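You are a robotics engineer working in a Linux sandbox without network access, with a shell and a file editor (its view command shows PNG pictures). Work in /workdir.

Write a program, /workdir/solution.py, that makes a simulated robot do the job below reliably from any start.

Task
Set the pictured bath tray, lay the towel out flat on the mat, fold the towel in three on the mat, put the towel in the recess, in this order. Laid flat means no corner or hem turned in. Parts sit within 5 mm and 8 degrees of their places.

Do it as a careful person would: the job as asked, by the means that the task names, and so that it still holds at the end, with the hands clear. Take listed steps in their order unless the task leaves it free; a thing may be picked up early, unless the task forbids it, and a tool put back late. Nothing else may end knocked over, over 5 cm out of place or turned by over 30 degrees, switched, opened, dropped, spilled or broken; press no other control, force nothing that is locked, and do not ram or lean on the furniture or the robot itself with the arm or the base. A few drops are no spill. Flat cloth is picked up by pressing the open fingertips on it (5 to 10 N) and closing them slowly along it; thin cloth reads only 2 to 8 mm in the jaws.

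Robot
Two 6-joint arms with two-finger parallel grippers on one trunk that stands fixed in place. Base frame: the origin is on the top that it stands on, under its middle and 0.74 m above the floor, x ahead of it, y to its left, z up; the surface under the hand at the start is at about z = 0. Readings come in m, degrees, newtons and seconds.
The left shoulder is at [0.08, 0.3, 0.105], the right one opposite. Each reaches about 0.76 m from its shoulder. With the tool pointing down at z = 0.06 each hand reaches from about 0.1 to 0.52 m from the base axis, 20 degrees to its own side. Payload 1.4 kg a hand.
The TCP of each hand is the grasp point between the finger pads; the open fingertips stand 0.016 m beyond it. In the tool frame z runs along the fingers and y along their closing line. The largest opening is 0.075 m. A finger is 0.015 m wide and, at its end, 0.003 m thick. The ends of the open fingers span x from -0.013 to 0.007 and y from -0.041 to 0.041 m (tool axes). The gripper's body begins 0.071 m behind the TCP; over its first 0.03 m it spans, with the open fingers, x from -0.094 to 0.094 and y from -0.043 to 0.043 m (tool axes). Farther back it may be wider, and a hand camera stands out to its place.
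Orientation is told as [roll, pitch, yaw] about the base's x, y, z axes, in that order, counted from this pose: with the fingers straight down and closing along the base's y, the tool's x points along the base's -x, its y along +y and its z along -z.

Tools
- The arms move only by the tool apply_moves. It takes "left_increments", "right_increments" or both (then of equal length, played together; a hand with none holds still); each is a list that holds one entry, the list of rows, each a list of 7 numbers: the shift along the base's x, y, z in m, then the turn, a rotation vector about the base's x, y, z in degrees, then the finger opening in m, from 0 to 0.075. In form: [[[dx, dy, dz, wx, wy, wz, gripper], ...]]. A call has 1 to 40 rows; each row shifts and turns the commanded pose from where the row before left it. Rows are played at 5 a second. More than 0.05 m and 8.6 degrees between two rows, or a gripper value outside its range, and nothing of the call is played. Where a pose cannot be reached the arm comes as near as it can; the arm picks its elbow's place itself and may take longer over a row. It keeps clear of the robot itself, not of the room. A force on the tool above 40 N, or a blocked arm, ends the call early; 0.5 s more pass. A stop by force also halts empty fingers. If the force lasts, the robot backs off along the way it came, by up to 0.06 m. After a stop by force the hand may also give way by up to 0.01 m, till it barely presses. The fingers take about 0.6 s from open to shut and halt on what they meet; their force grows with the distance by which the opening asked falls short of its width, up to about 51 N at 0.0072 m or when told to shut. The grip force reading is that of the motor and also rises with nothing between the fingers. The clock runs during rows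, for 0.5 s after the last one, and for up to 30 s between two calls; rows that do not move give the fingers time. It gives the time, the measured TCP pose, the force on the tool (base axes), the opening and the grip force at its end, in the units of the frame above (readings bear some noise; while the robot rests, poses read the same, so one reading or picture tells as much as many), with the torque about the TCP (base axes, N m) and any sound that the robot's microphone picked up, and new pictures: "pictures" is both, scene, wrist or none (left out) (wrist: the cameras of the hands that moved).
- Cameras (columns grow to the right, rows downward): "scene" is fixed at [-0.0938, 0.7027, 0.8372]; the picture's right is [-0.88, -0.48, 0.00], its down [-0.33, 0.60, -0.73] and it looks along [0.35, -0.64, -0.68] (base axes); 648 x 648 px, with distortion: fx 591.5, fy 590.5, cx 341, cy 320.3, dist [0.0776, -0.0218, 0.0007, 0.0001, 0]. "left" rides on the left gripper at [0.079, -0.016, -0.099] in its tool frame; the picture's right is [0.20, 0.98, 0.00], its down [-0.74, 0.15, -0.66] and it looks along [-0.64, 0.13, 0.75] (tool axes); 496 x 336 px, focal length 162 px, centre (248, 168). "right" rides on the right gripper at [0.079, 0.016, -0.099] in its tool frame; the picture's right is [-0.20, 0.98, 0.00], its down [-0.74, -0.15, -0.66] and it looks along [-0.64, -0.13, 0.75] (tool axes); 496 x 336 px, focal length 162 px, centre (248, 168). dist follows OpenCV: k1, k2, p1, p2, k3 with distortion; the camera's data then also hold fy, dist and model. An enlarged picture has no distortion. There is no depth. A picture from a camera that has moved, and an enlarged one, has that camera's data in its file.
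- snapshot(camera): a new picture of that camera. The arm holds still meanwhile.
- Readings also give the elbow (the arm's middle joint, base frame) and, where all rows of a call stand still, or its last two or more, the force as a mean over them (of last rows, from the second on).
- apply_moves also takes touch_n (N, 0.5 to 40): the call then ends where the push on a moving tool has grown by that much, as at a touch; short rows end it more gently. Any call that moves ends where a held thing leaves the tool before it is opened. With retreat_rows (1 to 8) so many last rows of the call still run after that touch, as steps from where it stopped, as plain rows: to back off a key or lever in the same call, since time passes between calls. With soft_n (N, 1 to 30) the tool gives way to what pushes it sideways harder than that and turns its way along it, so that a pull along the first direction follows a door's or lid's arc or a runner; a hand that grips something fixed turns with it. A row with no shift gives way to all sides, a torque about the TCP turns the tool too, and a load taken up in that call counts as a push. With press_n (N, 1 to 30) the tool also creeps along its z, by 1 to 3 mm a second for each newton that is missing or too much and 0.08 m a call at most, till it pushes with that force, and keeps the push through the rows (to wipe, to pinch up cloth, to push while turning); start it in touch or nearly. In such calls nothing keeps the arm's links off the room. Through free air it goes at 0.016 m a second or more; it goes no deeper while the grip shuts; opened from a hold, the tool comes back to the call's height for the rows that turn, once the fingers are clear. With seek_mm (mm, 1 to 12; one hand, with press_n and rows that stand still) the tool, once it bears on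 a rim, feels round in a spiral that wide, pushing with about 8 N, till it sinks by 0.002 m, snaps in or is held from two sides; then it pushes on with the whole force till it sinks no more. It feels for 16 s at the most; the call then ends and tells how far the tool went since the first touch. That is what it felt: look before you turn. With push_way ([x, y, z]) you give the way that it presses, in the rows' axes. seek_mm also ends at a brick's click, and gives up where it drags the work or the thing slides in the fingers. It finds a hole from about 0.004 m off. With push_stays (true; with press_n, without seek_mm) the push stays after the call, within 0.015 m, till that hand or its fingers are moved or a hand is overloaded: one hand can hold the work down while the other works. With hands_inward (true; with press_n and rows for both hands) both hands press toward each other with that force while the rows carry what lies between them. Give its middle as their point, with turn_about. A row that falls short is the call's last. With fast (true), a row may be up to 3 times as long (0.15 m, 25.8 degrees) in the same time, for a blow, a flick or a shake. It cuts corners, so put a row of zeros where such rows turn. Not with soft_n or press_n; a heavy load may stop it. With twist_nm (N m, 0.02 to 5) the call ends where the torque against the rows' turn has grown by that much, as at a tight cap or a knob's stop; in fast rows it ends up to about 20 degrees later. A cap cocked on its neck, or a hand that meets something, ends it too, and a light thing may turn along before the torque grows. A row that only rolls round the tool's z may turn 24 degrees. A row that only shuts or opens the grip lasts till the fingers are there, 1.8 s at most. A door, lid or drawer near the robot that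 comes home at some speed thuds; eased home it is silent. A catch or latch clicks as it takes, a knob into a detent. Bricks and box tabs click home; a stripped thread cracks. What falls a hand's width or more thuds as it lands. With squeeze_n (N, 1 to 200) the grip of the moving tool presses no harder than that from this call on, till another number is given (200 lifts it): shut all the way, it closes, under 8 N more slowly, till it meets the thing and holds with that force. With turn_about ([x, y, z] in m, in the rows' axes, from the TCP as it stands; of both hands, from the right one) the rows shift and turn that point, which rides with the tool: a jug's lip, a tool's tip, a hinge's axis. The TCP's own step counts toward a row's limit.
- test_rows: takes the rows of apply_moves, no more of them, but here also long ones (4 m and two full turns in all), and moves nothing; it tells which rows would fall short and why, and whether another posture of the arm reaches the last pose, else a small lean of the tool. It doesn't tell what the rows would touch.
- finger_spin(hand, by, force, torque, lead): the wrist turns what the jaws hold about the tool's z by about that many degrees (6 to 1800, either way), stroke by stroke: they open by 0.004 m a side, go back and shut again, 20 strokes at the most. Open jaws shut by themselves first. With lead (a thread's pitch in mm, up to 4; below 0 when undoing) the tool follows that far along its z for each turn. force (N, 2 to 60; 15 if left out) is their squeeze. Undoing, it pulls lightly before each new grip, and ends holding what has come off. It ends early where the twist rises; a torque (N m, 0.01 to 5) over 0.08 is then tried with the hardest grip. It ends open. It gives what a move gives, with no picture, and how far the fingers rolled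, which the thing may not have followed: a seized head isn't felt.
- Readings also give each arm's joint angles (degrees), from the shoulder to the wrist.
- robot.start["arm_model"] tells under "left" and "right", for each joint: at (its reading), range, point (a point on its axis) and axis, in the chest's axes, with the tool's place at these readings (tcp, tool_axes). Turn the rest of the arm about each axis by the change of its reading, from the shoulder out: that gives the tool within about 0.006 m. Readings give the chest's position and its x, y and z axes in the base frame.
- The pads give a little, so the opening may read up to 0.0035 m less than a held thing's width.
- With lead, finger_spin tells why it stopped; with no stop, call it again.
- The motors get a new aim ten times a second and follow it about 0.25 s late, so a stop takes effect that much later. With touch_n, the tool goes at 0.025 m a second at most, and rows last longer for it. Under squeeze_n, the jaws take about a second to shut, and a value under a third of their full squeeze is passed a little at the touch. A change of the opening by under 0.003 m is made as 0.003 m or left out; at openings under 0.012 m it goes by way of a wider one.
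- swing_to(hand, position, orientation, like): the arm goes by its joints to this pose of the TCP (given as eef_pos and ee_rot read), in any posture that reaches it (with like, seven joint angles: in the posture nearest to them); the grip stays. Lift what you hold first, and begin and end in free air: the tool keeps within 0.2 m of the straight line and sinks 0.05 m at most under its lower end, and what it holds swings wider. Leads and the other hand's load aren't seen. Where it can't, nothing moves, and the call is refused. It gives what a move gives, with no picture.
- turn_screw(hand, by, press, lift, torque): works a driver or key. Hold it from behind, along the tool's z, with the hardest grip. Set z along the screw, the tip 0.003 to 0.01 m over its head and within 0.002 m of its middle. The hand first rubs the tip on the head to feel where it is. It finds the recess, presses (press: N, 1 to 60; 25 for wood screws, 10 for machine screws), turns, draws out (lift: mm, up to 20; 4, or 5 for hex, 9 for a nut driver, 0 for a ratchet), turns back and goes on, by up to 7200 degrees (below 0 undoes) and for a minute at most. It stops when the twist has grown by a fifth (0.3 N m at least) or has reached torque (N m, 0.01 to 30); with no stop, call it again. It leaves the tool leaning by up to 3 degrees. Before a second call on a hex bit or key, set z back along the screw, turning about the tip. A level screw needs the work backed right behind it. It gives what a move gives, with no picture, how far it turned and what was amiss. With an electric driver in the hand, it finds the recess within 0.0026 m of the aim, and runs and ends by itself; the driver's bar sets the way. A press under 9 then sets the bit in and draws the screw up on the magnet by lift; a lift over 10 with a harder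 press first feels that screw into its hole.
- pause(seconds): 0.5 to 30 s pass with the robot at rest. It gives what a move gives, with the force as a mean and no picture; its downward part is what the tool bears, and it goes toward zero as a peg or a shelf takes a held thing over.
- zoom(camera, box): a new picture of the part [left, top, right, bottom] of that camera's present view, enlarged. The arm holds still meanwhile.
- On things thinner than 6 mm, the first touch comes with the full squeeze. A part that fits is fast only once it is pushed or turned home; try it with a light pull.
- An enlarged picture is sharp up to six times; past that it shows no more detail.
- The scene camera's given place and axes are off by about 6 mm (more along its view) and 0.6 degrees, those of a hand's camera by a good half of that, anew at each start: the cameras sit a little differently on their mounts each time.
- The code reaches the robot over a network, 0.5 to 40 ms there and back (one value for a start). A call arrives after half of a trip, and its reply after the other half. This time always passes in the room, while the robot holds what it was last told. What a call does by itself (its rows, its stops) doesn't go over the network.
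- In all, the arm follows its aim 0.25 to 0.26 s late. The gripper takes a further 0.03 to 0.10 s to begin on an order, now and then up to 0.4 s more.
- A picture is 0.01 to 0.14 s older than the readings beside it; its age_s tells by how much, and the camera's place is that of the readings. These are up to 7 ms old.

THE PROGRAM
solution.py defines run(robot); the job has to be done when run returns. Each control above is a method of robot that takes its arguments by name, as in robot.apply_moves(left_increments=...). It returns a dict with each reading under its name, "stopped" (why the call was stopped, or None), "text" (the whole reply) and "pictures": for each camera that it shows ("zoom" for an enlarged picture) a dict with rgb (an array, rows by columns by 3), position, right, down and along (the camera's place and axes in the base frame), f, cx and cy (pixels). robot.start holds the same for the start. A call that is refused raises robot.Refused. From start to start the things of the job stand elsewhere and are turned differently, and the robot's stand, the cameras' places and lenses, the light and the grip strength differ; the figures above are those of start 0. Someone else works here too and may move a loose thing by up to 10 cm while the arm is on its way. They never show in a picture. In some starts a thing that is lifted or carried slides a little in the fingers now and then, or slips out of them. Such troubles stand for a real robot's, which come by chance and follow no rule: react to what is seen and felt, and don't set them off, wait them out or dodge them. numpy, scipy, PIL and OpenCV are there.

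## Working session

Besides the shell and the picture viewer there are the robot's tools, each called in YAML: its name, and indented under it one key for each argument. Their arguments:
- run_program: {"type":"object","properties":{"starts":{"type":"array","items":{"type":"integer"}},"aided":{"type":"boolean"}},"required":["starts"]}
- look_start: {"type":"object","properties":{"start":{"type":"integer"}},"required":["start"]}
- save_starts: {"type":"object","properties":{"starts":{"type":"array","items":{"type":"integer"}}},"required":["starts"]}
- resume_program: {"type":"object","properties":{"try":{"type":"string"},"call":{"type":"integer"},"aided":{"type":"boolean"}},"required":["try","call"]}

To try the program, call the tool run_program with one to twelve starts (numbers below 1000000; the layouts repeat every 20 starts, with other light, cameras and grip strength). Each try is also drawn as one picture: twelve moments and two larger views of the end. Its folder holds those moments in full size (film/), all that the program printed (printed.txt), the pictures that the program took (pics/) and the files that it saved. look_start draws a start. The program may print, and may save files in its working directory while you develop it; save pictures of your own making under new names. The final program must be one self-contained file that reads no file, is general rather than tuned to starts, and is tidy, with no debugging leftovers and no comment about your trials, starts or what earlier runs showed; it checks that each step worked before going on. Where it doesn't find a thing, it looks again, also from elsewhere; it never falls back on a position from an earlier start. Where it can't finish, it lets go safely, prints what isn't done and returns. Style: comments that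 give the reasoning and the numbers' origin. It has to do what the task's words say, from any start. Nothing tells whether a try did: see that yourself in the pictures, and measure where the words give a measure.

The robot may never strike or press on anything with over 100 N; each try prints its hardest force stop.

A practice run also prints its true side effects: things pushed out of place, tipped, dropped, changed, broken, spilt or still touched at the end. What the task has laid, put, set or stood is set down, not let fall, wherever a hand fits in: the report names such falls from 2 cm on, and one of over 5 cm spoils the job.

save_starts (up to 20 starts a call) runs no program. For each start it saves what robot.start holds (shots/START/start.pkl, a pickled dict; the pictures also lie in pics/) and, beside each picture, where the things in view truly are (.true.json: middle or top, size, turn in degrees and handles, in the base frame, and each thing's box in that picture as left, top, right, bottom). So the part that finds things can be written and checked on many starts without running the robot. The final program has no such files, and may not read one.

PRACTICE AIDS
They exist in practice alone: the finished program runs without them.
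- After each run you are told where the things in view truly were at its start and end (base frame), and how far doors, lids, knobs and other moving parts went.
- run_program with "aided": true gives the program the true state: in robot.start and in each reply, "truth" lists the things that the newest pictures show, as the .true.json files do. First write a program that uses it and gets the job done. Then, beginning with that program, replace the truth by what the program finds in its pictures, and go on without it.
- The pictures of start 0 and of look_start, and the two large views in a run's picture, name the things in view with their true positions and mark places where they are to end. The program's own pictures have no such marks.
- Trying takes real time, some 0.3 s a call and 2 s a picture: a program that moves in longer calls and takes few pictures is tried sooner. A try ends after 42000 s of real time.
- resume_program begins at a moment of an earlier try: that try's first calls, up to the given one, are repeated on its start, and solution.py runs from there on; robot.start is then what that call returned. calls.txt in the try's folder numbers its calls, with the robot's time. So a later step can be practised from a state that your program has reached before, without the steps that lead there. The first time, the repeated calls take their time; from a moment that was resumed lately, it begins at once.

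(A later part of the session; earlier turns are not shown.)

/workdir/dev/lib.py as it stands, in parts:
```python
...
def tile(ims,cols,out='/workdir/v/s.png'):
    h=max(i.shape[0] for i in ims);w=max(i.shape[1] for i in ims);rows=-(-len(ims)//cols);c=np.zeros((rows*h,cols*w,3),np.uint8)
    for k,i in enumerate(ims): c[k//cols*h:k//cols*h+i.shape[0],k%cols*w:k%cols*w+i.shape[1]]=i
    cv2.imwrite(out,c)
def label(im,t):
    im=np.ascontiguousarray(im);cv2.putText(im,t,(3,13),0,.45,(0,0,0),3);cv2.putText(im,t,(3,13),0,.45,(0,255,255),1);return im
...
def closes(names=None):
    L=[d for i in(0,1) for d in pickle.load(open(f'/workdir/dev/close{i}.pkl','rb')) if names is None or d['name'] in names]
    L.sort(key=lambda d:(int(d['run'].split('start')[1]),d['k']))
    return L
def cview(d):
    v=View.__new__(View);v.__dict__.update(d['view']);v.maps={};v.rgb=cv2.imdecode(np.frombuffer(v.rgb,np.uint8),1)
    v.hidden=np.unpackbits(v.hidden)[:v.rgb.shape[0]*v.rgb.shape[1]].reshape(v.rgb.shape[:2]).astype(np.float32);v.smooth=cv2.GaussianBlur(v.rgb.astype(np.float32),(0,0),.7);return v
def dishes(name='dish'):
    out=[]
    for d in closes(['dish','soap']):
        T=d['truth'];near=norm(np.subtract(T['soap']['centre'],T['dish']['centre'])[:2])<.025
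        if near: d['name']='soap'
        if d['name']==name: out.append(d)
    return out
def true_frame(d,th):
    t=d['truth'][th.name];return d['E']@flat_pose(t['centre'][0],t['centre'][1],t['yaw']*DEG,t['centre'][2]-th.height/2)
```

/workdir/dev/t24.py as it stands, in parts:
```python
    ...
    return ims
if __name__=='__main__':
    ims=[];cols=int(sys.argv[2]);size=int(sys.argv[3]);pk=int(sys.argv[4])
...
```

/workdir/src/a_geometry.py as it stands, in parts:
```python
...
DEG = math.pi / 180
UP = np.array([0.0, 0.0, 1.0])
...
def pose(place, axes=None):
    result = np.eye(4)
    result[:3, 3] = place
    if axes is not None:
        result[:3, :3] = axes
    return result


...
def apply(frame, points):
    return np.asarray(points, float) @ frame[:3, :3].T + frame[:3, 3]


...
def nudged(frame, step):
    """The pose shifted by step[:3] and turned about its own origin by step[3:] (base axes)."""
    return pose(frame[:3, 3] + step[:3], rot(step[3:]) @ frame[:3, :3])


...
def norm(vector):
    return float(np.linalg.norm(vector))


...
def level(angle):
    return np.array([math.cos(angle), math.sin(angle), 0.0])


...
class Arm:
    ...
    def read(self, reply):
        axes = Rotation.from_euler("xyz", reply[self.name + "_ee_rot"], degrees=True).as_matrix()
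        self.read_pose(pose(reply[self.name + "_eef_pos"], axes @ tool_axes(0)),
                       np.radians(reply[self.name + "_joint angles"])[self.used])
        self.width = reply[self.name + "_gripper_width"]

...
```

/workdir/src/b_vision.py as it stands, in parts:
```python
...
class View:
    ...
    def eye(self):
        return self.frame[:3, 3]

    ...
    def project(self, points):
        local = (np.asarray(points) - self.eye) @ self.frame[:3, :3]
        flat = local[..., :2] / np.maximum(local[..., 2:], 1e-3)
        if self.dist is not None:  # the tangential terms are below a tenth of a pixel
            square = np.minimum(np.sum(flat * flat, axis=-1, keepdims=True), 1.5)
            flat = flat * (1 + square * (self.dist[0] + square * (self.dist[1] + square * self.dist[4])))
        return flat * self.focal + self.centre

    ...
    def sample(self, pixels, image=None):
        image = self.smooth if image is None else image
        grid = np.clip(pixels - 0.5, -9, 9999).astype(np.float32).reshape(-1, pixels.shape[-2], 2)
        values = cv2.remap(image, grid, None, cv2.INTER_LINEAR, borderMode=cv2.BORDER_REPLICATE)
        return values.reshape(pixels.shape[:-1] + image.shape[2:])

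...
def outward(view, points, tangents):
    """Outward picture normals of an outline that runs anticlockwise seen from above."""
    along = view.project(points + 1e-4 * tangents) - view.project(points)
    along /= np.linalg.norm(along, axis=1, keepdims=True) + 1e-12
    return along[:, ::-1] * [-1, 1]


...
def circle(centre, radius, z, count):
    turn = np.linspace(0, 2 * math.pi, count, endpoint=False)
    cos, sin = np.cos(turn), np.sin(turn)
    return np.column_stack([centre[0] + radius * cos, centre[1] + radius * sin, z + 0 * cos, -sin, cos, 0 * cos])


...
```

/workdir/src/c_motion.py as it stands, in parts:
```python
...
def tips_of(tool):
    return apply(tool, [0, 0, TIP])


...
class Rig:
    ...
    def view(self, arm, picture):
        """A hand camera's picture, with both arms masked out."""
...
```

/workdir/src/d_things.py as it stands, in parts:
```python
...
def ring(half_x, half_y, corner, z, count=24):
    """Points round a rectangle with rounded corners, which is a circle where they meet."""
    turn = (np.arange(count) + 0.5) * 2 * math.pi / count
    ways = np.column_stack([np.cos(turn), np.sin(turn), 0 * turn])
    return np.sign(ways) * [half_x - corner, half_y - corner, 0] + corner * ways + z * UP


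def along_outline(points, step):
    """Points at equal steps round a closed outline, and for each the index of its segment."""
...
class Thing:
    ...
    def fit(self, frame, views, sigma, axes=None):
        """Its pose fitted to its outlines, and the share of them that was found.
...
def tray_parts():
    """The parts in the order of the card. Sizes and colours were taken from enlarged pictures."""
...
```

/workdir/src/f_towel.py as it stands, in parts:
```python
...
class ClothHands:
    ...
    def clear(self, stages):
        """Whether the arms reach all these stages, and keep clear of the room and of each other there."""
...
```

```bash
cd /workdir/dev; python3 -c "import scipy;print(scipy.__version__)"; cat > trace0.py <<'E'
from lib import *
from scipy.optimize import differential_evolution
PAR=dict(g0=.012,sig=1.0,wide=4,blur=1.5,pop=40,it=40,strategy='randtobest1bin',prior=.004)
def crease_map(view):
    logs=cv2.GaussianBlur(np.log(view.rgb.astype(np.float32)+12),(0,0),PAR['sig'])
    down,right=np.gradient(logs,axis=(0,1))
    z=np.stack([(right*right-down*down).mean(axis=2),2*(right*down).mean(axis=2)],axis=-1)
    z=z/(np.linalg.norm(z,axis=2,keepdims=True)+PAR['g0']**2)
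    z=cv2.GaussianBlur(z,(0,0),PAR['blur'])-PAR.get('sub',.7)*cv2.GaussianBlur(z,(0,0),PAR['wide'])
    return z*(view.hidden<.1)[...,None]
def creases(rings):
    rows=[]
    for x,y,c,z,outs in rings:
        pts=along_outline(ring(x/1000,y/1000,c/1000,z/1000,48),.004)[0]
        t=np.roll(pts,-1,axis=0)-np.roll(pts,1,axis=0);t/=np.linalg.norm(t,axis=1,keepdims=True)
        rows.append(np.hstack([pts,t,outs[0]*np.cross(t,UP)+outs[1]*UP]))
    return np.vstack(rows)
RINGS={'dish':[(35.4,24.4,7,18,(0,1)),(31.7,21.7,2.3,18,(0,1)),(29.5,19.5,.5,15.8,(-1,1)),(36,25,7.5,0,(1,0))],
       'lid':[(20.3,20.3,20.3,17.8,(0,1)),(20.5,20.5,20.5,0,(1,0))],
       'soap':[(26.7,16.7,4.5,20.2,(0,1)),(27,17,5,.6,(1,0))]}
def trace(th,frame,view,sigma,axes=None,C=None):
    axes=np.eye(3) if axes is None else axes
    C=creases(RINGS[th.name]) if C is None else C
    mid=apply(frame,th.height/2*UP);P=apply(frame,C[:,:3])-mid;T=C[:,3:6]@frame[:3,:3].T;N=C[:,6:]@frame[:3,:3].T
    n=outward(view,P+mid,T);ang=np.column_stack([n[:,0]**2-n[:,1]**2,2*n[:,0]*n[:,1]]);Z=crease_map(view)
    def cost(x):
        x=x.reshape(6,-1);steps=(x.T*sigma);turns=Rotation.from_rotvec(steps[:,3:]@axes.T).as_matrix().transpose(0,2,1)
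        pts=P@turns+(mid+steps[:,:3]@axes.T)[:,None]
        facing=np.sum((N@turns)*(view.eye-pts),axis=2)>0
        ev=np.sum(view.sample(view.project(pts),Z)*ang,axis=2)
        return PAR['prior']*np.sum(x*x,axis=0)-(ev*facing).mean(axis=1)
    r=differential_evolution(cost,[(-3,3)]*6,strategy=PAR['strategy'],maxiter=PAR['it'],popsize=PAR['pop'],recombination=.9,seed=0,polish=False,vectorized=True,updating='deferred',tol=0,init=np.random.default_rng(0).normal(size=(6*PAR['pop'],6)))
    s=r.x*sigma
    return nudged(frame@pose(th.height/2*UP),np.r_[axes@s[:3],axes@s[3:]])@pose(-th.height/2*UP),-r.fun
def cases(name):
    L=dishes(name) if name!='lid' else closes(['lid']);th={t.name:t for t in tray_parts()}[name];rng=np.random.default_rng(1);last=None
    for i,d in enumerate(L):
        t=d['truth'][name];f=true_frame(d,th)
        if last is not None and t==last: continue
        last=t
        held=abs(d['width']-2*th.half[1])<.004 and norm(tips_of(d['hand'])-apply(f,th.height/2*UP))<.03
        if d['width']<.01: continue
        if held: axes=d['hand'][:3,:3][:,[0,2,1]];sigma=np.array([.003,.003,.0015,1.5*DEG,1.5*DEG,(12 if name=='lid' else 6)*DEG]);kind='held'
        elif t['centre'][2]<.012: axes=np.eye(3);sigma=np.array([.004,.004,.001,.003,.003,5*DEG]);kind='table'
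        else: axes=np.eye(3);sigma=np.array([.003,.003,.002,(10 if name=='lid' else 4)*DEG,(10 if name=='lid' else 4)*DEG,3*DEG]);kind='set'
        s=np.clip(rng.normal(size=6),-2,2)*sigma*.7
        f0=nudged(f@pose(th.height/2*UP),np.r_[axes@s[:3],axes@s[3:]])@pose(-th.height/2*UP)
        yield i,d,th,f,f0,sigma,axes,kind
def report(name,fn,show=0,step=1):
    R=[];ims=[];t0=time.time()
    for i,d,th,f,f0,sigma,axes,kind in list(cases(name))[::step]:
        v=cview(d);g,sc=fn(th,f0,v,sigma,axes,kind)
        e=(apply(g,th.height/2*UP)-apply(f,th.height/2*UP))*1000;dt=math.acos(min(1,g[2,2]))/DEG-d['truth'][name]['tilt']
        R.append((i,['held','table','set'].index(kind),*e,dt,sc,d['fitted']))
        if show and (norm(e)>show or abs(dt)>1.5*show):
            im=(255*(v.rgb[...,::-1]/255)**.7).astype(np.uint8).copy()
            for u in v.project(apply(g,creases(RINGS[name])[:,:3])): cv2.circle(im,(int(u[0]),int(u[1])),1,(0,0,255),-1)
            ims.append(label(im,f"{i} s{d['run'][9:]}:{d['k']} {kind} e{e.round()} dt{dt:.0f} t{d['truth'][name]['tilt']} sc{sc:.2f} {d['fitted']}"))
    R=np.array(R)
    for k,kind in enumerate(['held','table','set']):
        r=R[(R[:,1]==k)&(R[:,7]>0)]
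        if len(r): print(kind,len(r),'med',np.median(r[:,2:6],axis=0).round(1),'p90',np.percentile(abs(r[:,2:6]),90,axis=0).round(1),'bad',int(((np.linalg.norm(r[:,2:5],axis=1)>3.5)|(abs(r[:,5])>4)).sum()),'score',np.percentile(r[:,6],[0,10,50]).round(2))
    print('time',(time.time()-t0)/len(R))
    if ims: tile(ims[:16],4)
    return R
if __name__=='__main__':
    print('old');report('dish',lambda th,f,v,s,a,k:th.fit(f,[v],s,a),0,2)
    print('new');report('dish',lambda th,f,v,s,a,k:trace(th,f,v,s,a),3.5)
E
python3 trace0.py
```

```text
1.16.1
old
held 71 med [-0.3  0.  -0.9  0.7] p90 [1.  6.6 3.8 6.1] bad 31 score [0.34 0.75 0.89]
table 17 med [-1.7  0.7 -1.4  0.2] p90 [2.3 3.  1.7 0.2] bad 3 score [0.31 0.55 0.94]
set 24 med [ 0.1 -0.7 -2.2  3.3] p90 [ 1.5  5.   4.4 12.4] bad 17 score [0.52 0.73 0.85]
time 0.020808034107602874
new
held 146 med [-0.2  0.1 -0.1  0.1] p90 [0.9 1.  1.2 2.7] bad 14 score [0.03 0.17 0.19]
table 33 med [-1.5  0.4  0.1  0.2] p90 [1.7 0.7 0.6 0.3] bad 0 score [0.22 0.26 0.27]
set 44 med [0.1 0.1 0.2 0.2] p90 [1.  0.9 1.3 4.2] bad 5 score [0.24 0.26 0.28]
time 0.28851300044868233
```

View /workdir/v/s.png

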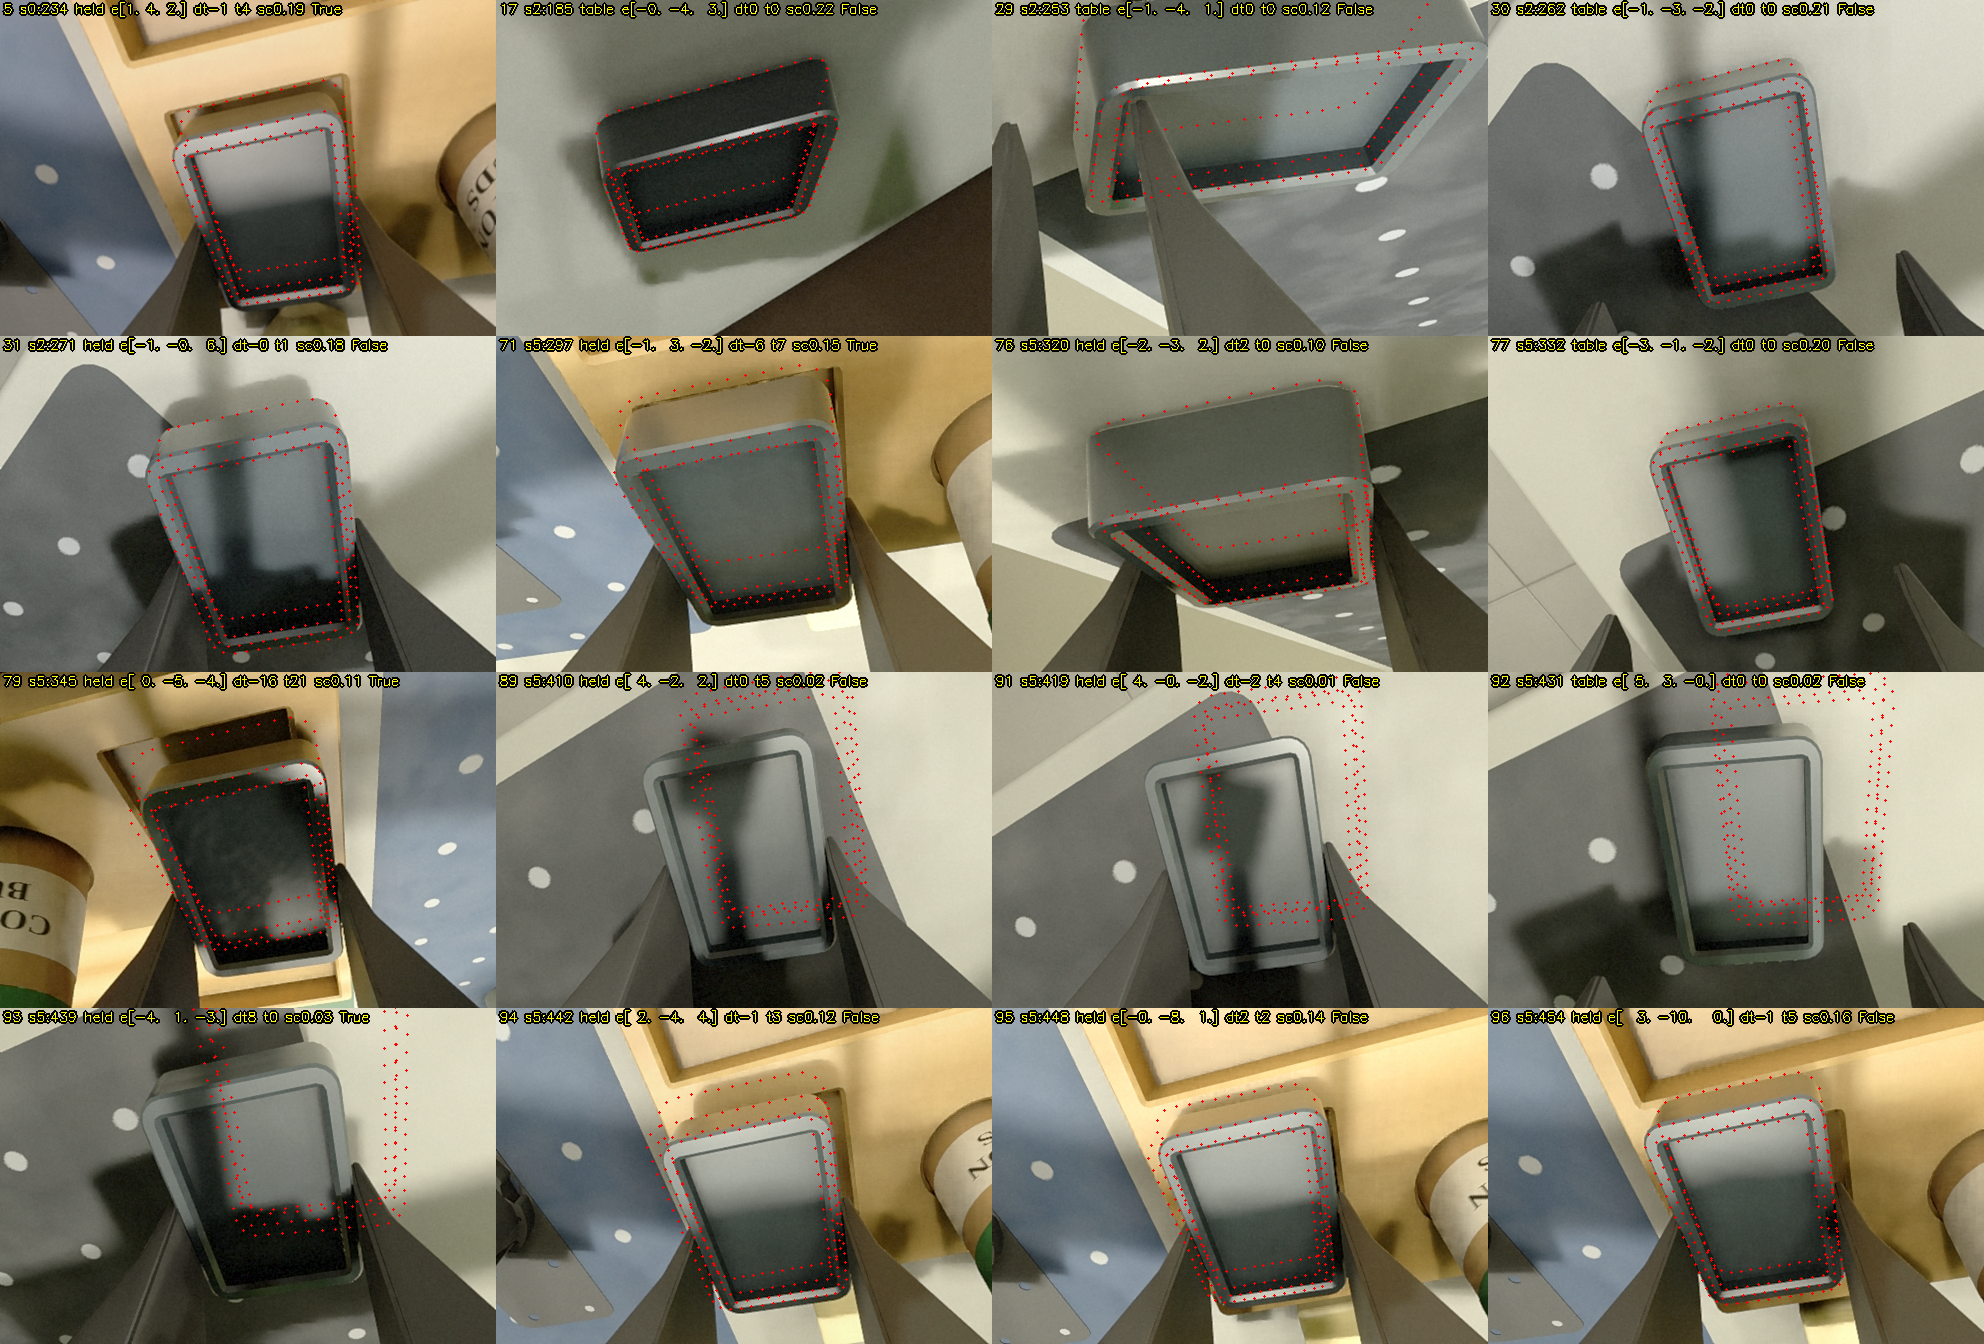

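```bash
cd /workdir/dev; cat > t38.py <<'E'
from trace0 import *
import trace0
base=dict(PAR)
old=cases
def good(name):
    for c in old(name):
        d=c[1]
        if d['run']=='012_start5' and 405<d['k']<470: continue
        if d['fitted'] and d['truth'][name]['tilt']<(35 if name=='lid' else 15): yield c
trace0.cases=good
for ch in eval(sys.argv[2]):
    PAR.clear();PAR.update(base,**ch);print(ch);report(sys.argv[1],lambda th,f,v,s,a,k:trace(th,f,v,s,a),0,1)
E
(python3 t38.py dish "[{},dict(strategy='rand1bin',it=70),dict(blur=2.5,wide=7),dict(prior=.002)]" > c0.txt &) ; python3 t38.py dish "[dict(g0=.007),dict(g0=.02),dict(sub=0),dict(pop=100,it=30)]"; sleep 20; cat c0.txt
```

```text
{'g0': 0.007}
held 143 med [-0.3  0.1 -0.1  0.1] p90 [0.9 1.  1.1 2.5] bad 12 score [0.14 0.17 0.2 ]
table 33 med [-1.5  0.4  0.1  0.2] p90 [1.7 0.7 0.6 0.3] bad 0 score [0.23 0.26 0.27]
set 44 med [0.1 0.1 0.2 0.2] p90 [1.  1.  1.2 4.4] bad 6 score [0.24 0.26 0.28]
time 0.2927737214348533
{'g0': 0.02}
held 143 med [-0.2  0.  -0.1  0. ] p90 [0.9 0.9 1.2 2. ] bad 11 score [0.12 0.16 0.19]
table 33 med [-1.5  0.4  0.   0.2] p90 [1.7 0.6 0.6 0.3] bad 0 score [0.22 0.24 0.27]
set 44 med [0.1 0.2 0.2 0.1] p90 [1.  0.9 1.4 4.2] bad 6 score [0.23 0.25 0.28]
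time 0.2843769160183993
{'sub': 0}
held 143 med [-0.2  0.  -0.3  0.2] p90 [0.8 1.7 2.6 4.4] bad 21 score [0.29 0.35 0.42]
table 33 med [-1.5  0.4  0.1  0.2] p90 [1.7 0.6 0.6 0.3] bad 0 score [0.5  0.54 0.58]
set 44 med [0.2 0.2 0.6 0.5] p90 [1.  1.3 1.7 4.4] bad 7 score [0.52 0.58 0.64]
time 0.2795757434584878
{'pop': 100, 'it': 30}
held 143 med [-0.3  0.  -0.1  0.1] p90 [0.8 0.9 1.1 2.5] bad 11 score [0.13 0.17 0.19]
table 33 med [-1.5  0.4  0.   0.2] p90 [1.7 0.7 0.7 0.3] bad 0 score [0.22 0.26 0.27]
set 44 med [0.2 0.1 0.1 0.1] p90 [1.  0.9 1.2 4.4] bad 6 score [0.24 0.26 0.28]
time 0.6014115994626825
{}
held 143 med [-0.3  0.1 -0.1  0.1] p90 [0.9 1.  1.2 2.6] bad 12 score [0.13 0.17 0.19]
table 33 med [-1.5  0.4  0.1  0.2] p90 [1.7 0.7 0.6 0.3] bad 0 score [0.22 0.26 0.27]
set 44 med [0.1 0.1 0.2 0.2] p90 [1.  0.9 1.3 4.2] bad 5 score [0.24 0.26 0.28]
time 0.29037823135202584
{'strategy': 'rand1bin', 'it': 70}
held 143 med [-0.2  0.1 -0.1  0. ] p90 [0.9 1.  1.2 2.2] bad 12 score [0.12 0.17 0.19]
table 33 med [-1.5  0.4  0.1  0.2] p90 [1.7 0.7 0.6 0.3] bad 0 score [0.22 0.26 0.27]
set 44 med [0.2 0.2 0.1 0.3] p90 [1.  0.9 1.3 4.2] bad 7 score [0.23 0.25 0.28]
time 0.4664633349938826
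{'blur': 2.5, 'wide': 7}
held 143 med [-0.1  0.  -0.1  0. ] p90 [0.8 1.  1.3 2.4] bad 11 score [0.12 0.16 0.18]
table 33 med [-1.4  0.3  0.2  0.2] p90 [1.6 0.6 0.7 0.3] bad 0 score [0.19 0.21 0.24]
set 44 med [ 0.1  0.1  0.8 -0.2] p90 [0.9 1.4 1.9 4.4] bad 8 score [0.22 0.23 0.25]
time 0.28305758888071236
{'prior': 0.002}
held 143 med [-0.3  0.1 -0.1  0.2] p90 [0.9 0.9 1.1 2.1] bad 11 score [0.14 0.18 0.2 ]
table 33 med [-1.5  0.4  0.1  0.2] p90 [1.7 0.7 0.7 0.3] bad 0 score [0.22 0.26 0.28]
set 44 med [0.2 0.2 0.2 0.4] p90 [1.  0.9 1.3 4. ] bad 5 score [0.25 0.26 0.29]
time 0.2857114986939864
```

```bash
cd /workdir/dev; sed -i 's/lambda th,f,v,s,a,k:trace(th,f,v,s,a),0,1)/lambda th,f,v,s,a,k:trace(th,f,v,s,a),float(sys.argv[3]) if sys.argv[3:] else 0,1)/' t38.py; python3 t38.py dish "[dict(prior=.002,g0=.015,blur=1.8,wide=5)]" 3
```

```text
{'prior': 0.002, 'g0': 0.015, 'blur': 1.8, 'wide': 5}
held 143 med [-0.2  0.1 -0.1  0.1] p90 [0.9 1.  1.  2.6] bad 12 score [0.14 0.17 0.19]
table 33 med [-1.4  0.4  0.2  0.2] p90 [1.7 0.6 0.8 0.3] bad 0 score [0.21 0.24 0.27]
set 44 med [0.1 0.2 0.5 0.4] p90 [1.  0.9 1.5 4. ] bad 5 score [0.25 0.26 0.28]
time 0.2833411585200917
```

View /workdir/v/s.png

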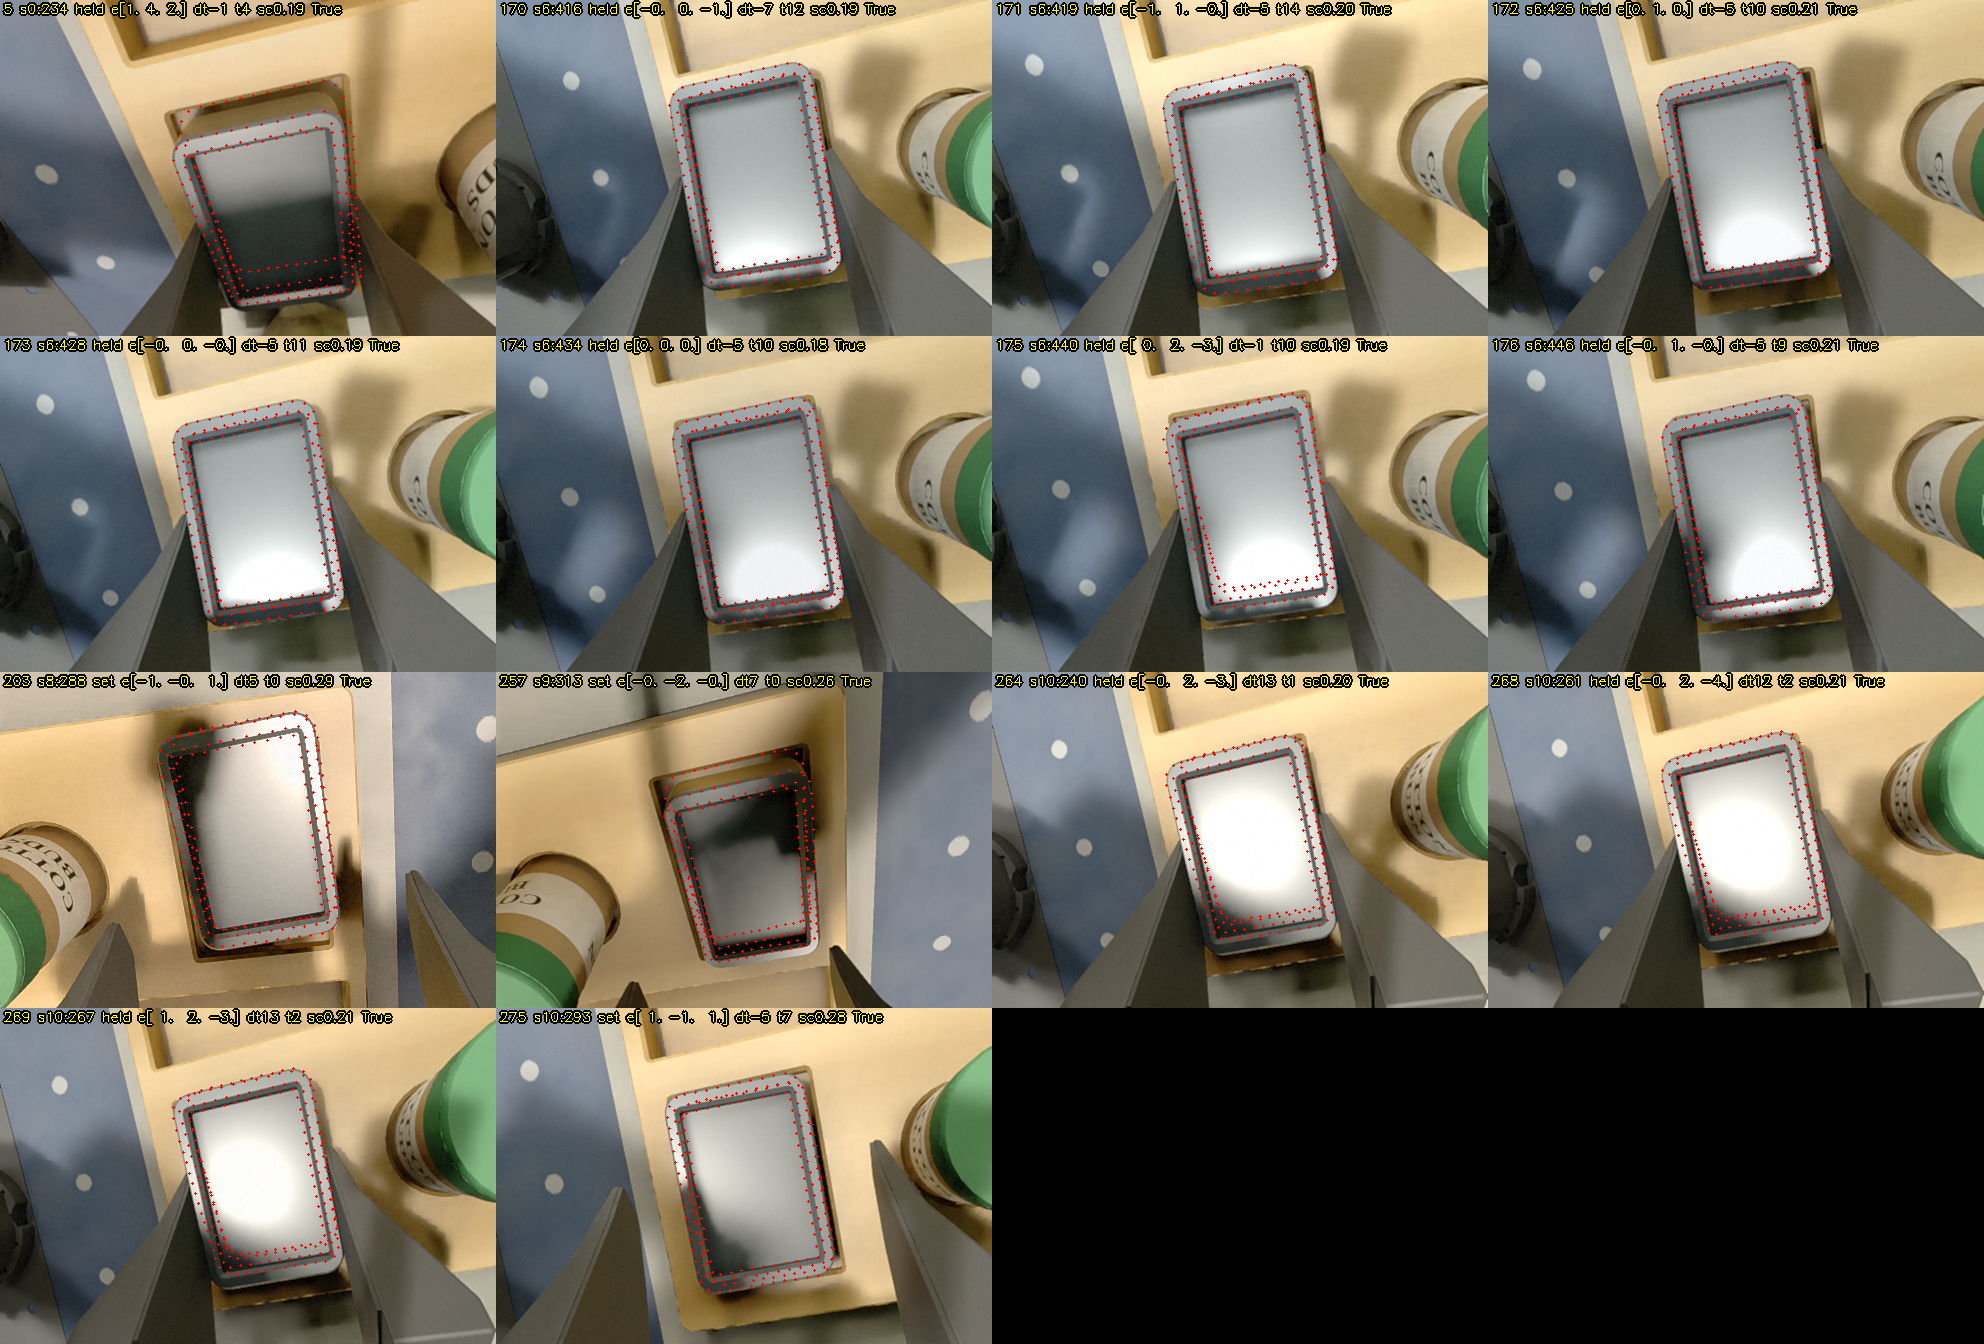

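```bash
cd /workdir/dev; cat > t39.py <<'E'
from trace0 import *
name=sys.argv[1];PAR.update(prior=.002,g0=.015)
ins=np.arange(-3,9,.15)/1000;zs=np.arange(24,-3,-.15)/1000;acc=np.zeros((2,len(zs),len(ins)));n=0
for i,d,th,f,f0,sigma,axes,kind in list(cases(name))[::2 if name=='dish' else 1]:
    if not d['fitted'] or d['truth'][name]['tilt']>3 or (d['run']=='012_start5' and 405<d['k']<470): continue
    v=cview(d);PAR.update(blur=1.5,sub=.7);g,sc=trace(th,f,v,sigma*.5,axes)
    if norm((g-f)[:3,3])>.0025: continue
    PAR.update(blur=.5,sub=0);Z=crease_map(v);n+=1
    I,H=np.meshgrid(ins,zs)
    for a in(0,1):
        for s in(-1,1):
            for u in np.linspace(-.6,.6,7):
                if th.round:
                    an=(a*90+(s<0)*180+u*60)*DEG;out=level(an);P=(th.half[0]-I)[...,None]*out+H[...,None]*UP
                else:
                    out=np.eye(3)[a]*s;P=(th.half[a]-I)[...,None]*out+H[...,None]*UP+np.eye(3)[1-a]*u*th.half[1-a]
                W=apply(g,P);t=g[:3,:3]@np.cross(UP,out);nn=outward(v,W[:1,0],t[None])[0]
                acc[a]+=v.sample(v.project(W),Z)@np.array([nn[0]**2-nn[1]**2,2*nn[0]*nn[1]])/14
acc/=n;print(n,acc.max());ims=[]
for a in(0,1):
    im=cv2.applyColorMap(np.clip(acc[a]/acc.max()*255,0,255).astype(np.uint8),cv2.COLORMAP_INFERNO);im=cv2.resize(im,None,fx=5,fy=5)
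    for x in range(-2,9,2):
        for z in range(-2,24,2): cv2.circle(im,(int((x+3)/.15*5)+2,int((24-z)/.15*5)+2),1 if x or z else 4,(0,255,0),-1)
    ims.append(im)
    pk=(acc[a]==ndimage.maximum_filter(acc[a],9))&(acc[a]>.4*acc.max());print(a,[(round(th.half[a]*1000-ins[j]*1000,2),round(zs[i]*1000,2),round(acc[a][i,j],2)) for i,j in zip(*np.nonzero(pk))])
tile(ims,2,f'/workdir/v/{name}.png')
E
(python3 t39.py lid > c0.txt; python3 t39.py soap >> c0.txt) & python3 t39.py dish; wait; cat c0.txt; python3 -c "
from lib import *
tile([cv2.imread(f'/workdir/v/{n}.png') for n in('dish','lid','soap')],3)"
```

```text
75 0.927370498504735
0 [(np.float64(38.55), np.float64(24.0), np.float64(0.4)), (np.float64(34.05), np.float64(24.0), np.float64(0.5)), (np.float64(28.65), np.float64(22.95), np.float64(0.57)), (np.float64(37.35), np.float64(20.7), np.float64(0.41)), (np.float64(29.25), np.float64(19.8), np.float64(0.52)), (np.float64(31.5), np.float64(18.0), np.float64(0.84)), (np.float64(36.0), np.float64(16.95), np.float64(0.93)), (np.float64(30.45), np.float64(15.6), np.float64(0.83)), (np.float64(37.2), np.float64(13.65), np.float64(0.58)), (np.float64(33.0), np.float64(12.6), np.float64(0.72)), (np.float64(30.0), np.float64(10.8), np.float64(0.43)), (np.float64(28.2), np.float64(10.65), np.float64(0.4)), (np.float64(33.15), np.float64(10.2), np.float64(0.62)), (np.float64(38.25), np.float64(7.8), np.float64(0.77)), (np.float64(32.1), np.float64(7.35), np.float64(0.65)), (np.float64(38.7), np.float64(3.6), np.float64(0.52)), (np.float64(34.2), np.float64(1.35), np.float64(0.44)), (np.float64(34.95), np.float64(-2.85), np.float64(0.64))]
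1 [(np.float64(19.6), np.float64(21.3), np.float64(0.6)), (np.float64(21.4), np.float64(18.0), np.float64(0.64)), (np.float64(24.7), np.float64(16.5), np.float64(0.47)), (np.float64(19.75), np.float64(15.75), np.float64(0.72)), (np.float64(20.05), np.float64(10.2), np.float64(0.73)), (np.float64(21.7), np.float64(9.9), np.float64(0.67)), (np.float64(21.7), np.float64(5.25), np.float64(0.66)), (np.float64(20.35), np.float64(1.95), np.float64(0.53)), (np.float64(25.15), np.float64(1.8), np.float64(0.47))]
45 0.6702376108295992
0 [(np.float64(20.2), np.float64(17.7), np.float64(0.61)), (np.float64(20.35), np.float64(-0.15), np.float64(0.44))]
1 [(np.float64(20.2), np.float64(17.7), np.float64(0.67)), (np.float64(20.2), np.float64(-0.6), np.float64(0.49))]
109 0.819349298574808
0 [(np.float64(26.75), np.float64(20.1), np.float64(0.82)), (np.float64(28.85), np.float64(17.55), np.float64(0.69)), (np.float64(22.7), np.float64(6.3), np.float64(0.34)), (np.float64(22.1), np.float64(4.95), np.float64(0.34)), (np.float64(21.2), np.float64(3.0), np.float64(0.33)), (np.float64(26.45), np.float64(-0.3), np.float64(0.47))]
1 [(np.float64(17.35), np.float64(17.7), np.float64(0.46)), (np.float64(19.45), np.float64(10.5), np.float64(0.39)), (np.float64(17.35), np.float64(9.6), np.float64(0.42)), (np.float64(20.5), np.float64(3.6), np.float64(0.36)), (np.float64(20.5), np.float64(2.1), np.float64(0.36))]
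```

View /workdir/v/s.png

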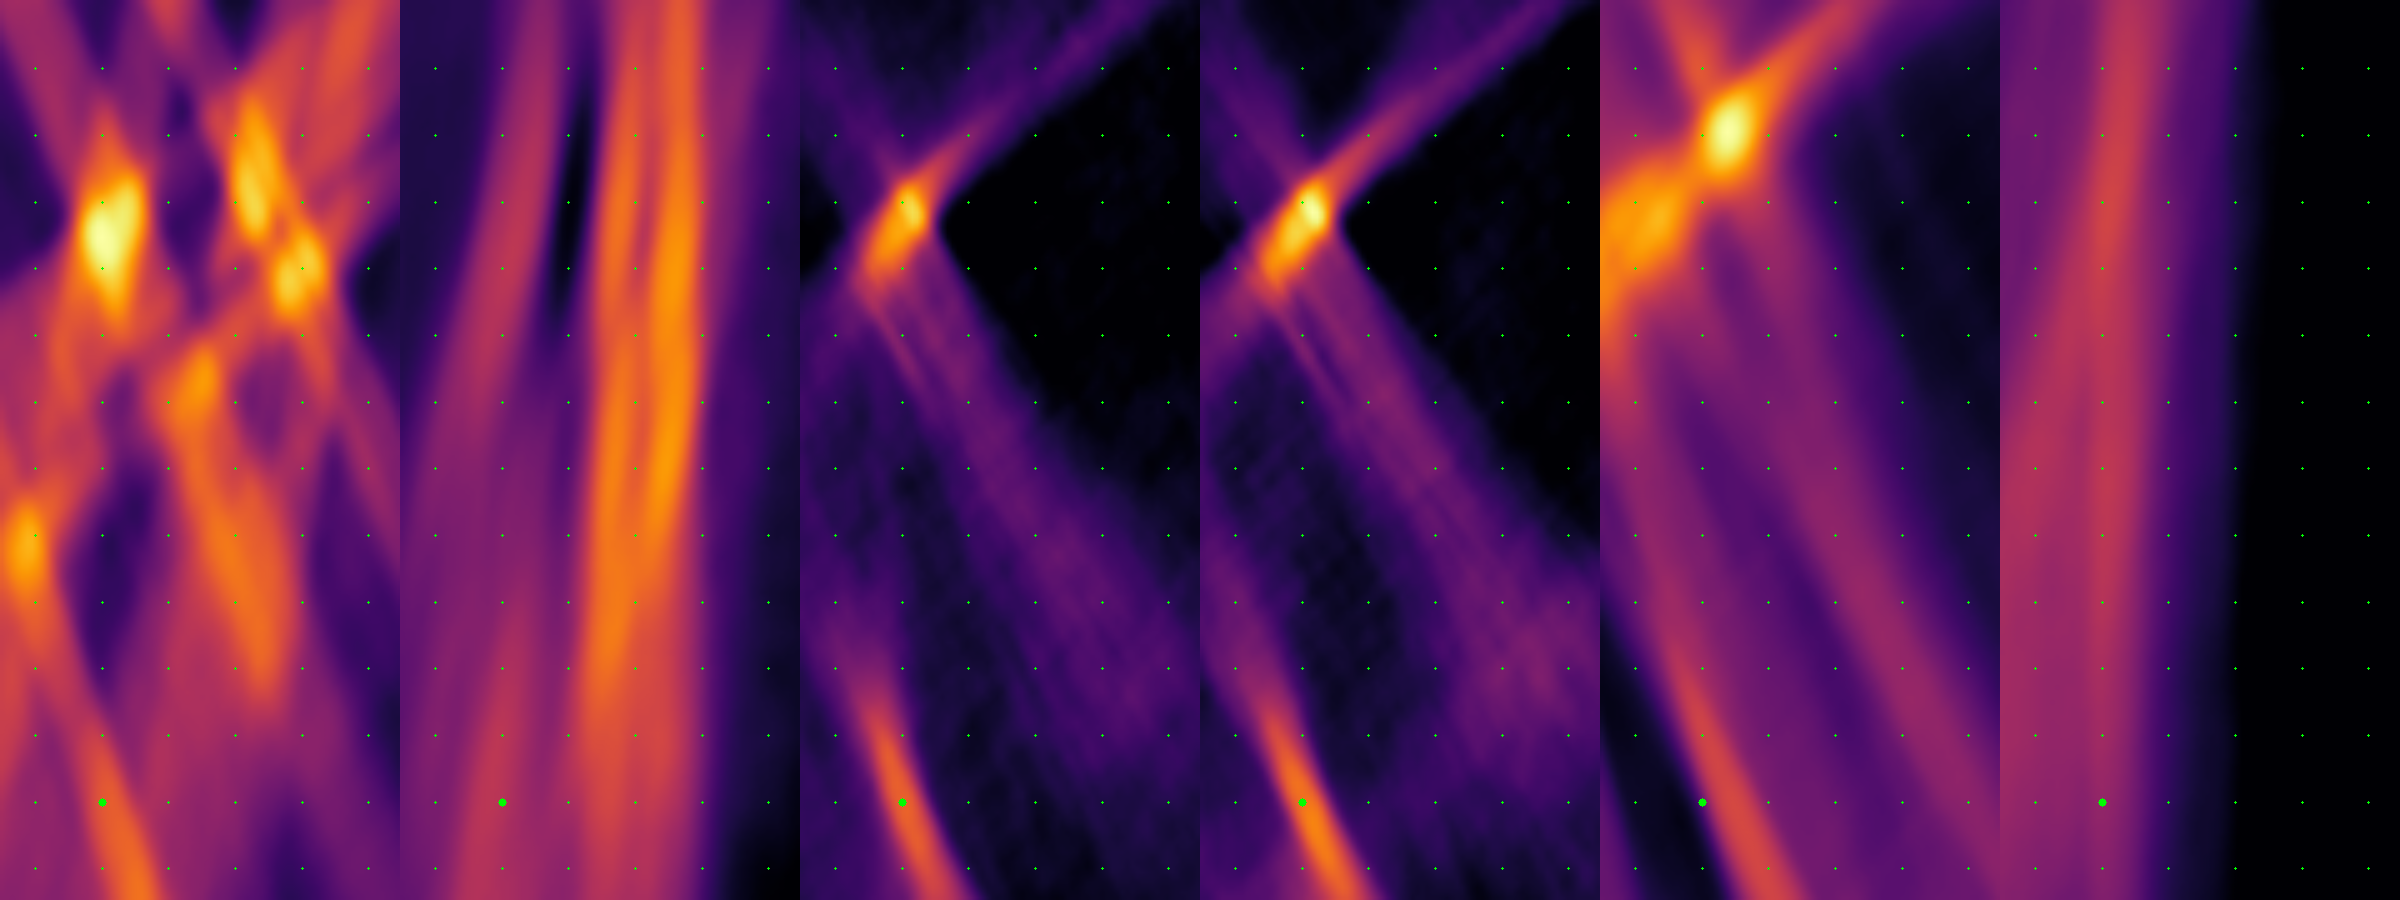

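```bash
cd /workdir/dev; python3 - <<'E'
s=open('trace0.py').read()
s=s.replace("for x,y,c,z,outs in rings:","for x,y,c,z,outs,w in rings:").replace("outs[0]*np.cross(t,UP)+outs[1]*UP]))","outs[0]*np.cross(t,UP)+outs[1]*UP,0*t[:,:1]+PAR.get(w,1)]))")
a=s.index("RINGS={");b=s.index("def trace(")
s=s[:a]+"""RINGS={'dish':[(35.7,24.7,7.3,17.4,(0,1),''),(31.5,21.45,2,18,(0,1),''),(29.8,19.75,.5,16,(-1,1),''),(29.8,19.75,.5,11.3,(-1,-.15),'floor'),(36,25,7.5,0,(1,0),'foot')],
       'lid':[(20.3,20.3,20.3,17.6,(0,1),''),(20.4,20.4,20.4,0,(1,0),'foot')],
       'soap':[(26.8,17,4.5,20.1,(0,1),''),(27,17,5,.6,(1,0),'foot')]}
"""+s[b:]
s=s.replace("N=C[:,6:]@","N=C[:,6:9]@").replace("2*n[:,0]*n[:,1]]);Z","2*n[:,0]*n[:,1]])*C[:,9:];Z").replace("g0=.012","g0=.015").replace("prior=.004)","prior=.002)")
s=s.replace("g,sc=fn(","g,sc=fn(")
open('trace0.py','w').write(s)
s=open('t38.py').read()
s=s.replace("report(sys.argv[1],lambda th,f,v,s,a,k:trace(th,f,v,s,a)","report(sys.argv[1],lambda th,f,v,s,a,k:th.fit(f,[v],s,a) if ch.get('old') else trace(th,f,v,s,a)")
open('t38.py','w').write(s)
E
(python3 t38.py lid "[dict(old=1),{},dict(prior=.005)]" > c0.txt;python3 t38.py soap "[dict(old=1),{},dict(prior=.006)]" >> c0.txt) & python3 t38.py dish "[dict(foot=1,floor=0),dict(foot=.3,floor=0),dict(foot=.3,floor=1),dict(foot=0,floor=1)]"; wait; cat c0.txt
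```

```text
{'foot': 1, 'floor': 0}
held 143 med [-0.3  0.1 -0.1  0. ] p90 [0.8 0.9 1.1 2.5] bad 13 score [0.11 0.16 0.17]
table 33 med [-1.5  0.5 -0.1  0.2] p90 [1.7 0.7 0.9 0.3] bad 0 score [0.2  0.23 0.24]
set 44 med [0.1 0.2 0.1 0.3] p90 [1.1 0.8 1.2 3.7] bad 3 score [0.22 0.23 0.25]
time 0.3266775998202237
{'foot': 0.3, 'floor': 0}
held 143 med [-0.3  0.1 -0.  -0. ] p90 [0.9 0.8 1.1 2.3] bad 10 score [0.1  0.15 0.16]
table 33 med [-1.5  0.5 -0.1  0.2] p90 [1.8 0.7 0.9 0.3] bad 0 score [0.2  0.22 0.24]
set 44 med [ 0.1  0.2  0.1 -0.4] p90 [1.  0.9 1.2 3.3] bad 1 score [0.2  0.21 0.23]
time 0.32938017628409644
{'foot': 0.3, 'floor': 1}
held 143 med [-0.3  0.1 -0.  -0. ] p90 [0.9 0.8 1.1 2.2] bad 4 score [0.1  0.15 0.18]
table 33 med [-1.5  0.5  0.   0.2] p90 [1.8 0.7 1.  0.2] bad 0 score [0.21 0.24 0.26]
set 44 med [0.1 0.1 0.2 0.2] p90 [1.1 0.9 1.1 3.1] bad 2 score [0.22 0.23 0.25]
time 0.3269014466892589
{'foot': 0, 'floor': 1}
held 143 med [-0.3  0.1  0.1 -0.1] p90 [0.9 0.9 1.3 2.4] bad 8 score [0.1  0.14 0.17]
table 33 med [-1.5  0.5  0.   0.2] p90 [1.8 0.7 1.  0.2] bad 0 score [0.21 0.24 0.26]
set 44 med [ 0.1  0.2  0.2 -0.1] p90 [1.2 0.9 1.2 3.8] bad 4 score [0.22 0.23 0.25]
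time 0.3190040165727789
{'old': 1}
held 46 med [ 0.8 -0.3 -0.5  0.3] p90 [1.4 1.1 1.1 1.9] bad 3 score [0.89 0.97 1.  ]
table 8 med [-0.2 -0.2  0.4  0.1] p90 [2.  3.  0.7 0.2] bad 1 score [0.16 0.72 1.  ]
set 13 med [ 0.6 -0.2 -0.2  2.2] p90 [1.3 0.5 1.3 9. ] bad 3 score [0.83 0.98 1.  ]
time 0.016509714411265815
{}
held 46 med [ 1.1 -0.4 -1.   0.7] p90 [1.9 0.9 1.7 2.5] bad 1 score [0.2  0.21 0.22]
table 8 med [ 0.1 -0.2 -0.3  0.1] p90 [2.1 3.8 0.8 0.2] bad 1 score [0.06 0.24 0.32]
set 13 med [ 1.1 -0.1 -1.1  1.6] p90 [1.7 0.6 1.7 5.9] bad 2 score [0.3  0.3  0.33]
time 0.14942722889914442
{'prior': 0.005}
held 46 med [ 1.1 -0.4 -0.9  0.6] p90 [1.9 1.  1.7 2.4] bad 3 score [0.15 0.2  0.21]
table 8 med [ 0.  -0.2 -0.2  0.1] p90 [1.3 3.4 0.6 0.2] bad 1 score [0.05 0.23 0.32]
set 13 med [ 1.  -0.1 -1.   1.6] p90 [1.8 0.6 1.7 6.5] bad 2 score [0.28 0.29 0.32]
time 0.14578342793592766
{'old': 1}
held 133 med [-0.2  0.7 -0.1  3.5] p90 [1.  2.  2.3 8.4] bad 72 score [0.71 0.84 0.88]
table 6 med [ 0.  -0.4 -0.6  0.2] p90 [1.2 1.2 1.1 0.2] bad 0 score [0.85 0.85 0.9 ]
set 41 med [ 0.5  1.5 -1.9  4. ] p90 [ 1.2  3.7  3.  11.2] bad 23 score [0.7  0.77 0.87]
time 0.015883383486005993
{}
held 133 med [-0.7  0.5 -2.7  3.8] p90 [1.8 3.8 5.5 6.1] bad 89 score [0.13 0.14 0.16]
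table 6 med [-0.9  0.7  0.7  0.2] p90 [1.5 1.6 1.3 0.2] bad 0 score [0.24 0.24 0.25]
set 41 med [ 0.1 -0.1 -0.9  2.5] p90 [0.8 1.5 2.3 4.4] bad 9 score [0.24 0.25 0.27]
time 0.16500939395692613
{'prior': 0.006}
held 133 med [-0.6  0.1 -1.6  2.9] p90 [1.5 2.7 4.1 6.4] bad 70 score [0.1  0.12 0.14]
table 6 med [-0.8  0.6  0.5  0.2] p90 [1.4 1.5 0.8 0.2] bad 0 score [0.24 0.24 0.24]
set 41 med [ 0.1 -0.2 -0.5  2.1] p90 [1.  1.8 2.  4. ] bad 8 score [0.22 0.24 0.25]
time 0.16356597873899673
```

```bash
cd /workdir/dev; cat > t40.py <<'E'
from trace0 import *
name=sys.argv[1];ims=[];C=[c for c in cases(name) if c[1]['fitted'] and c[1]['truth'][name]['tilt']<=1]
for kind0 in('held','set','table'):
  S=[c for c in C if c[-1]==kind0]
  for i,d,th,f,f0,sigma,axes,kind in S[::max(1,len(S)//4)][:4]:
    v=cview(d);im=cv2.resize((255*(v.rgb[...,::-1]/255)**.8).astype(np.uint8),None,fx=1.6,fy=1.6,interpolation=cv2.INTER_CUBIC)
    c=v.project(apply(f,th.height/2*UP))*1.6
    for r in(ring(.0275,.0175,.005,.021,48),ring(.0275,.0175,.005,0,48)):
        for u in v.project(apply(f,along_outline(r,.005)[0]))*1.6: cv2.circle(im,(int(u[0]),int(u[1])),1,(0,0,255),-1)
    x=int(np.clip(c[0]-240,0,im.shape[1]-480));ims.append(label(im[30:510,x:x+480],f"{i} s{d['run'][9:]}:{d['k']} {kind}"))
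tile(ims,4)
E
python3 t40.py soap
```

```text
(no output)
```

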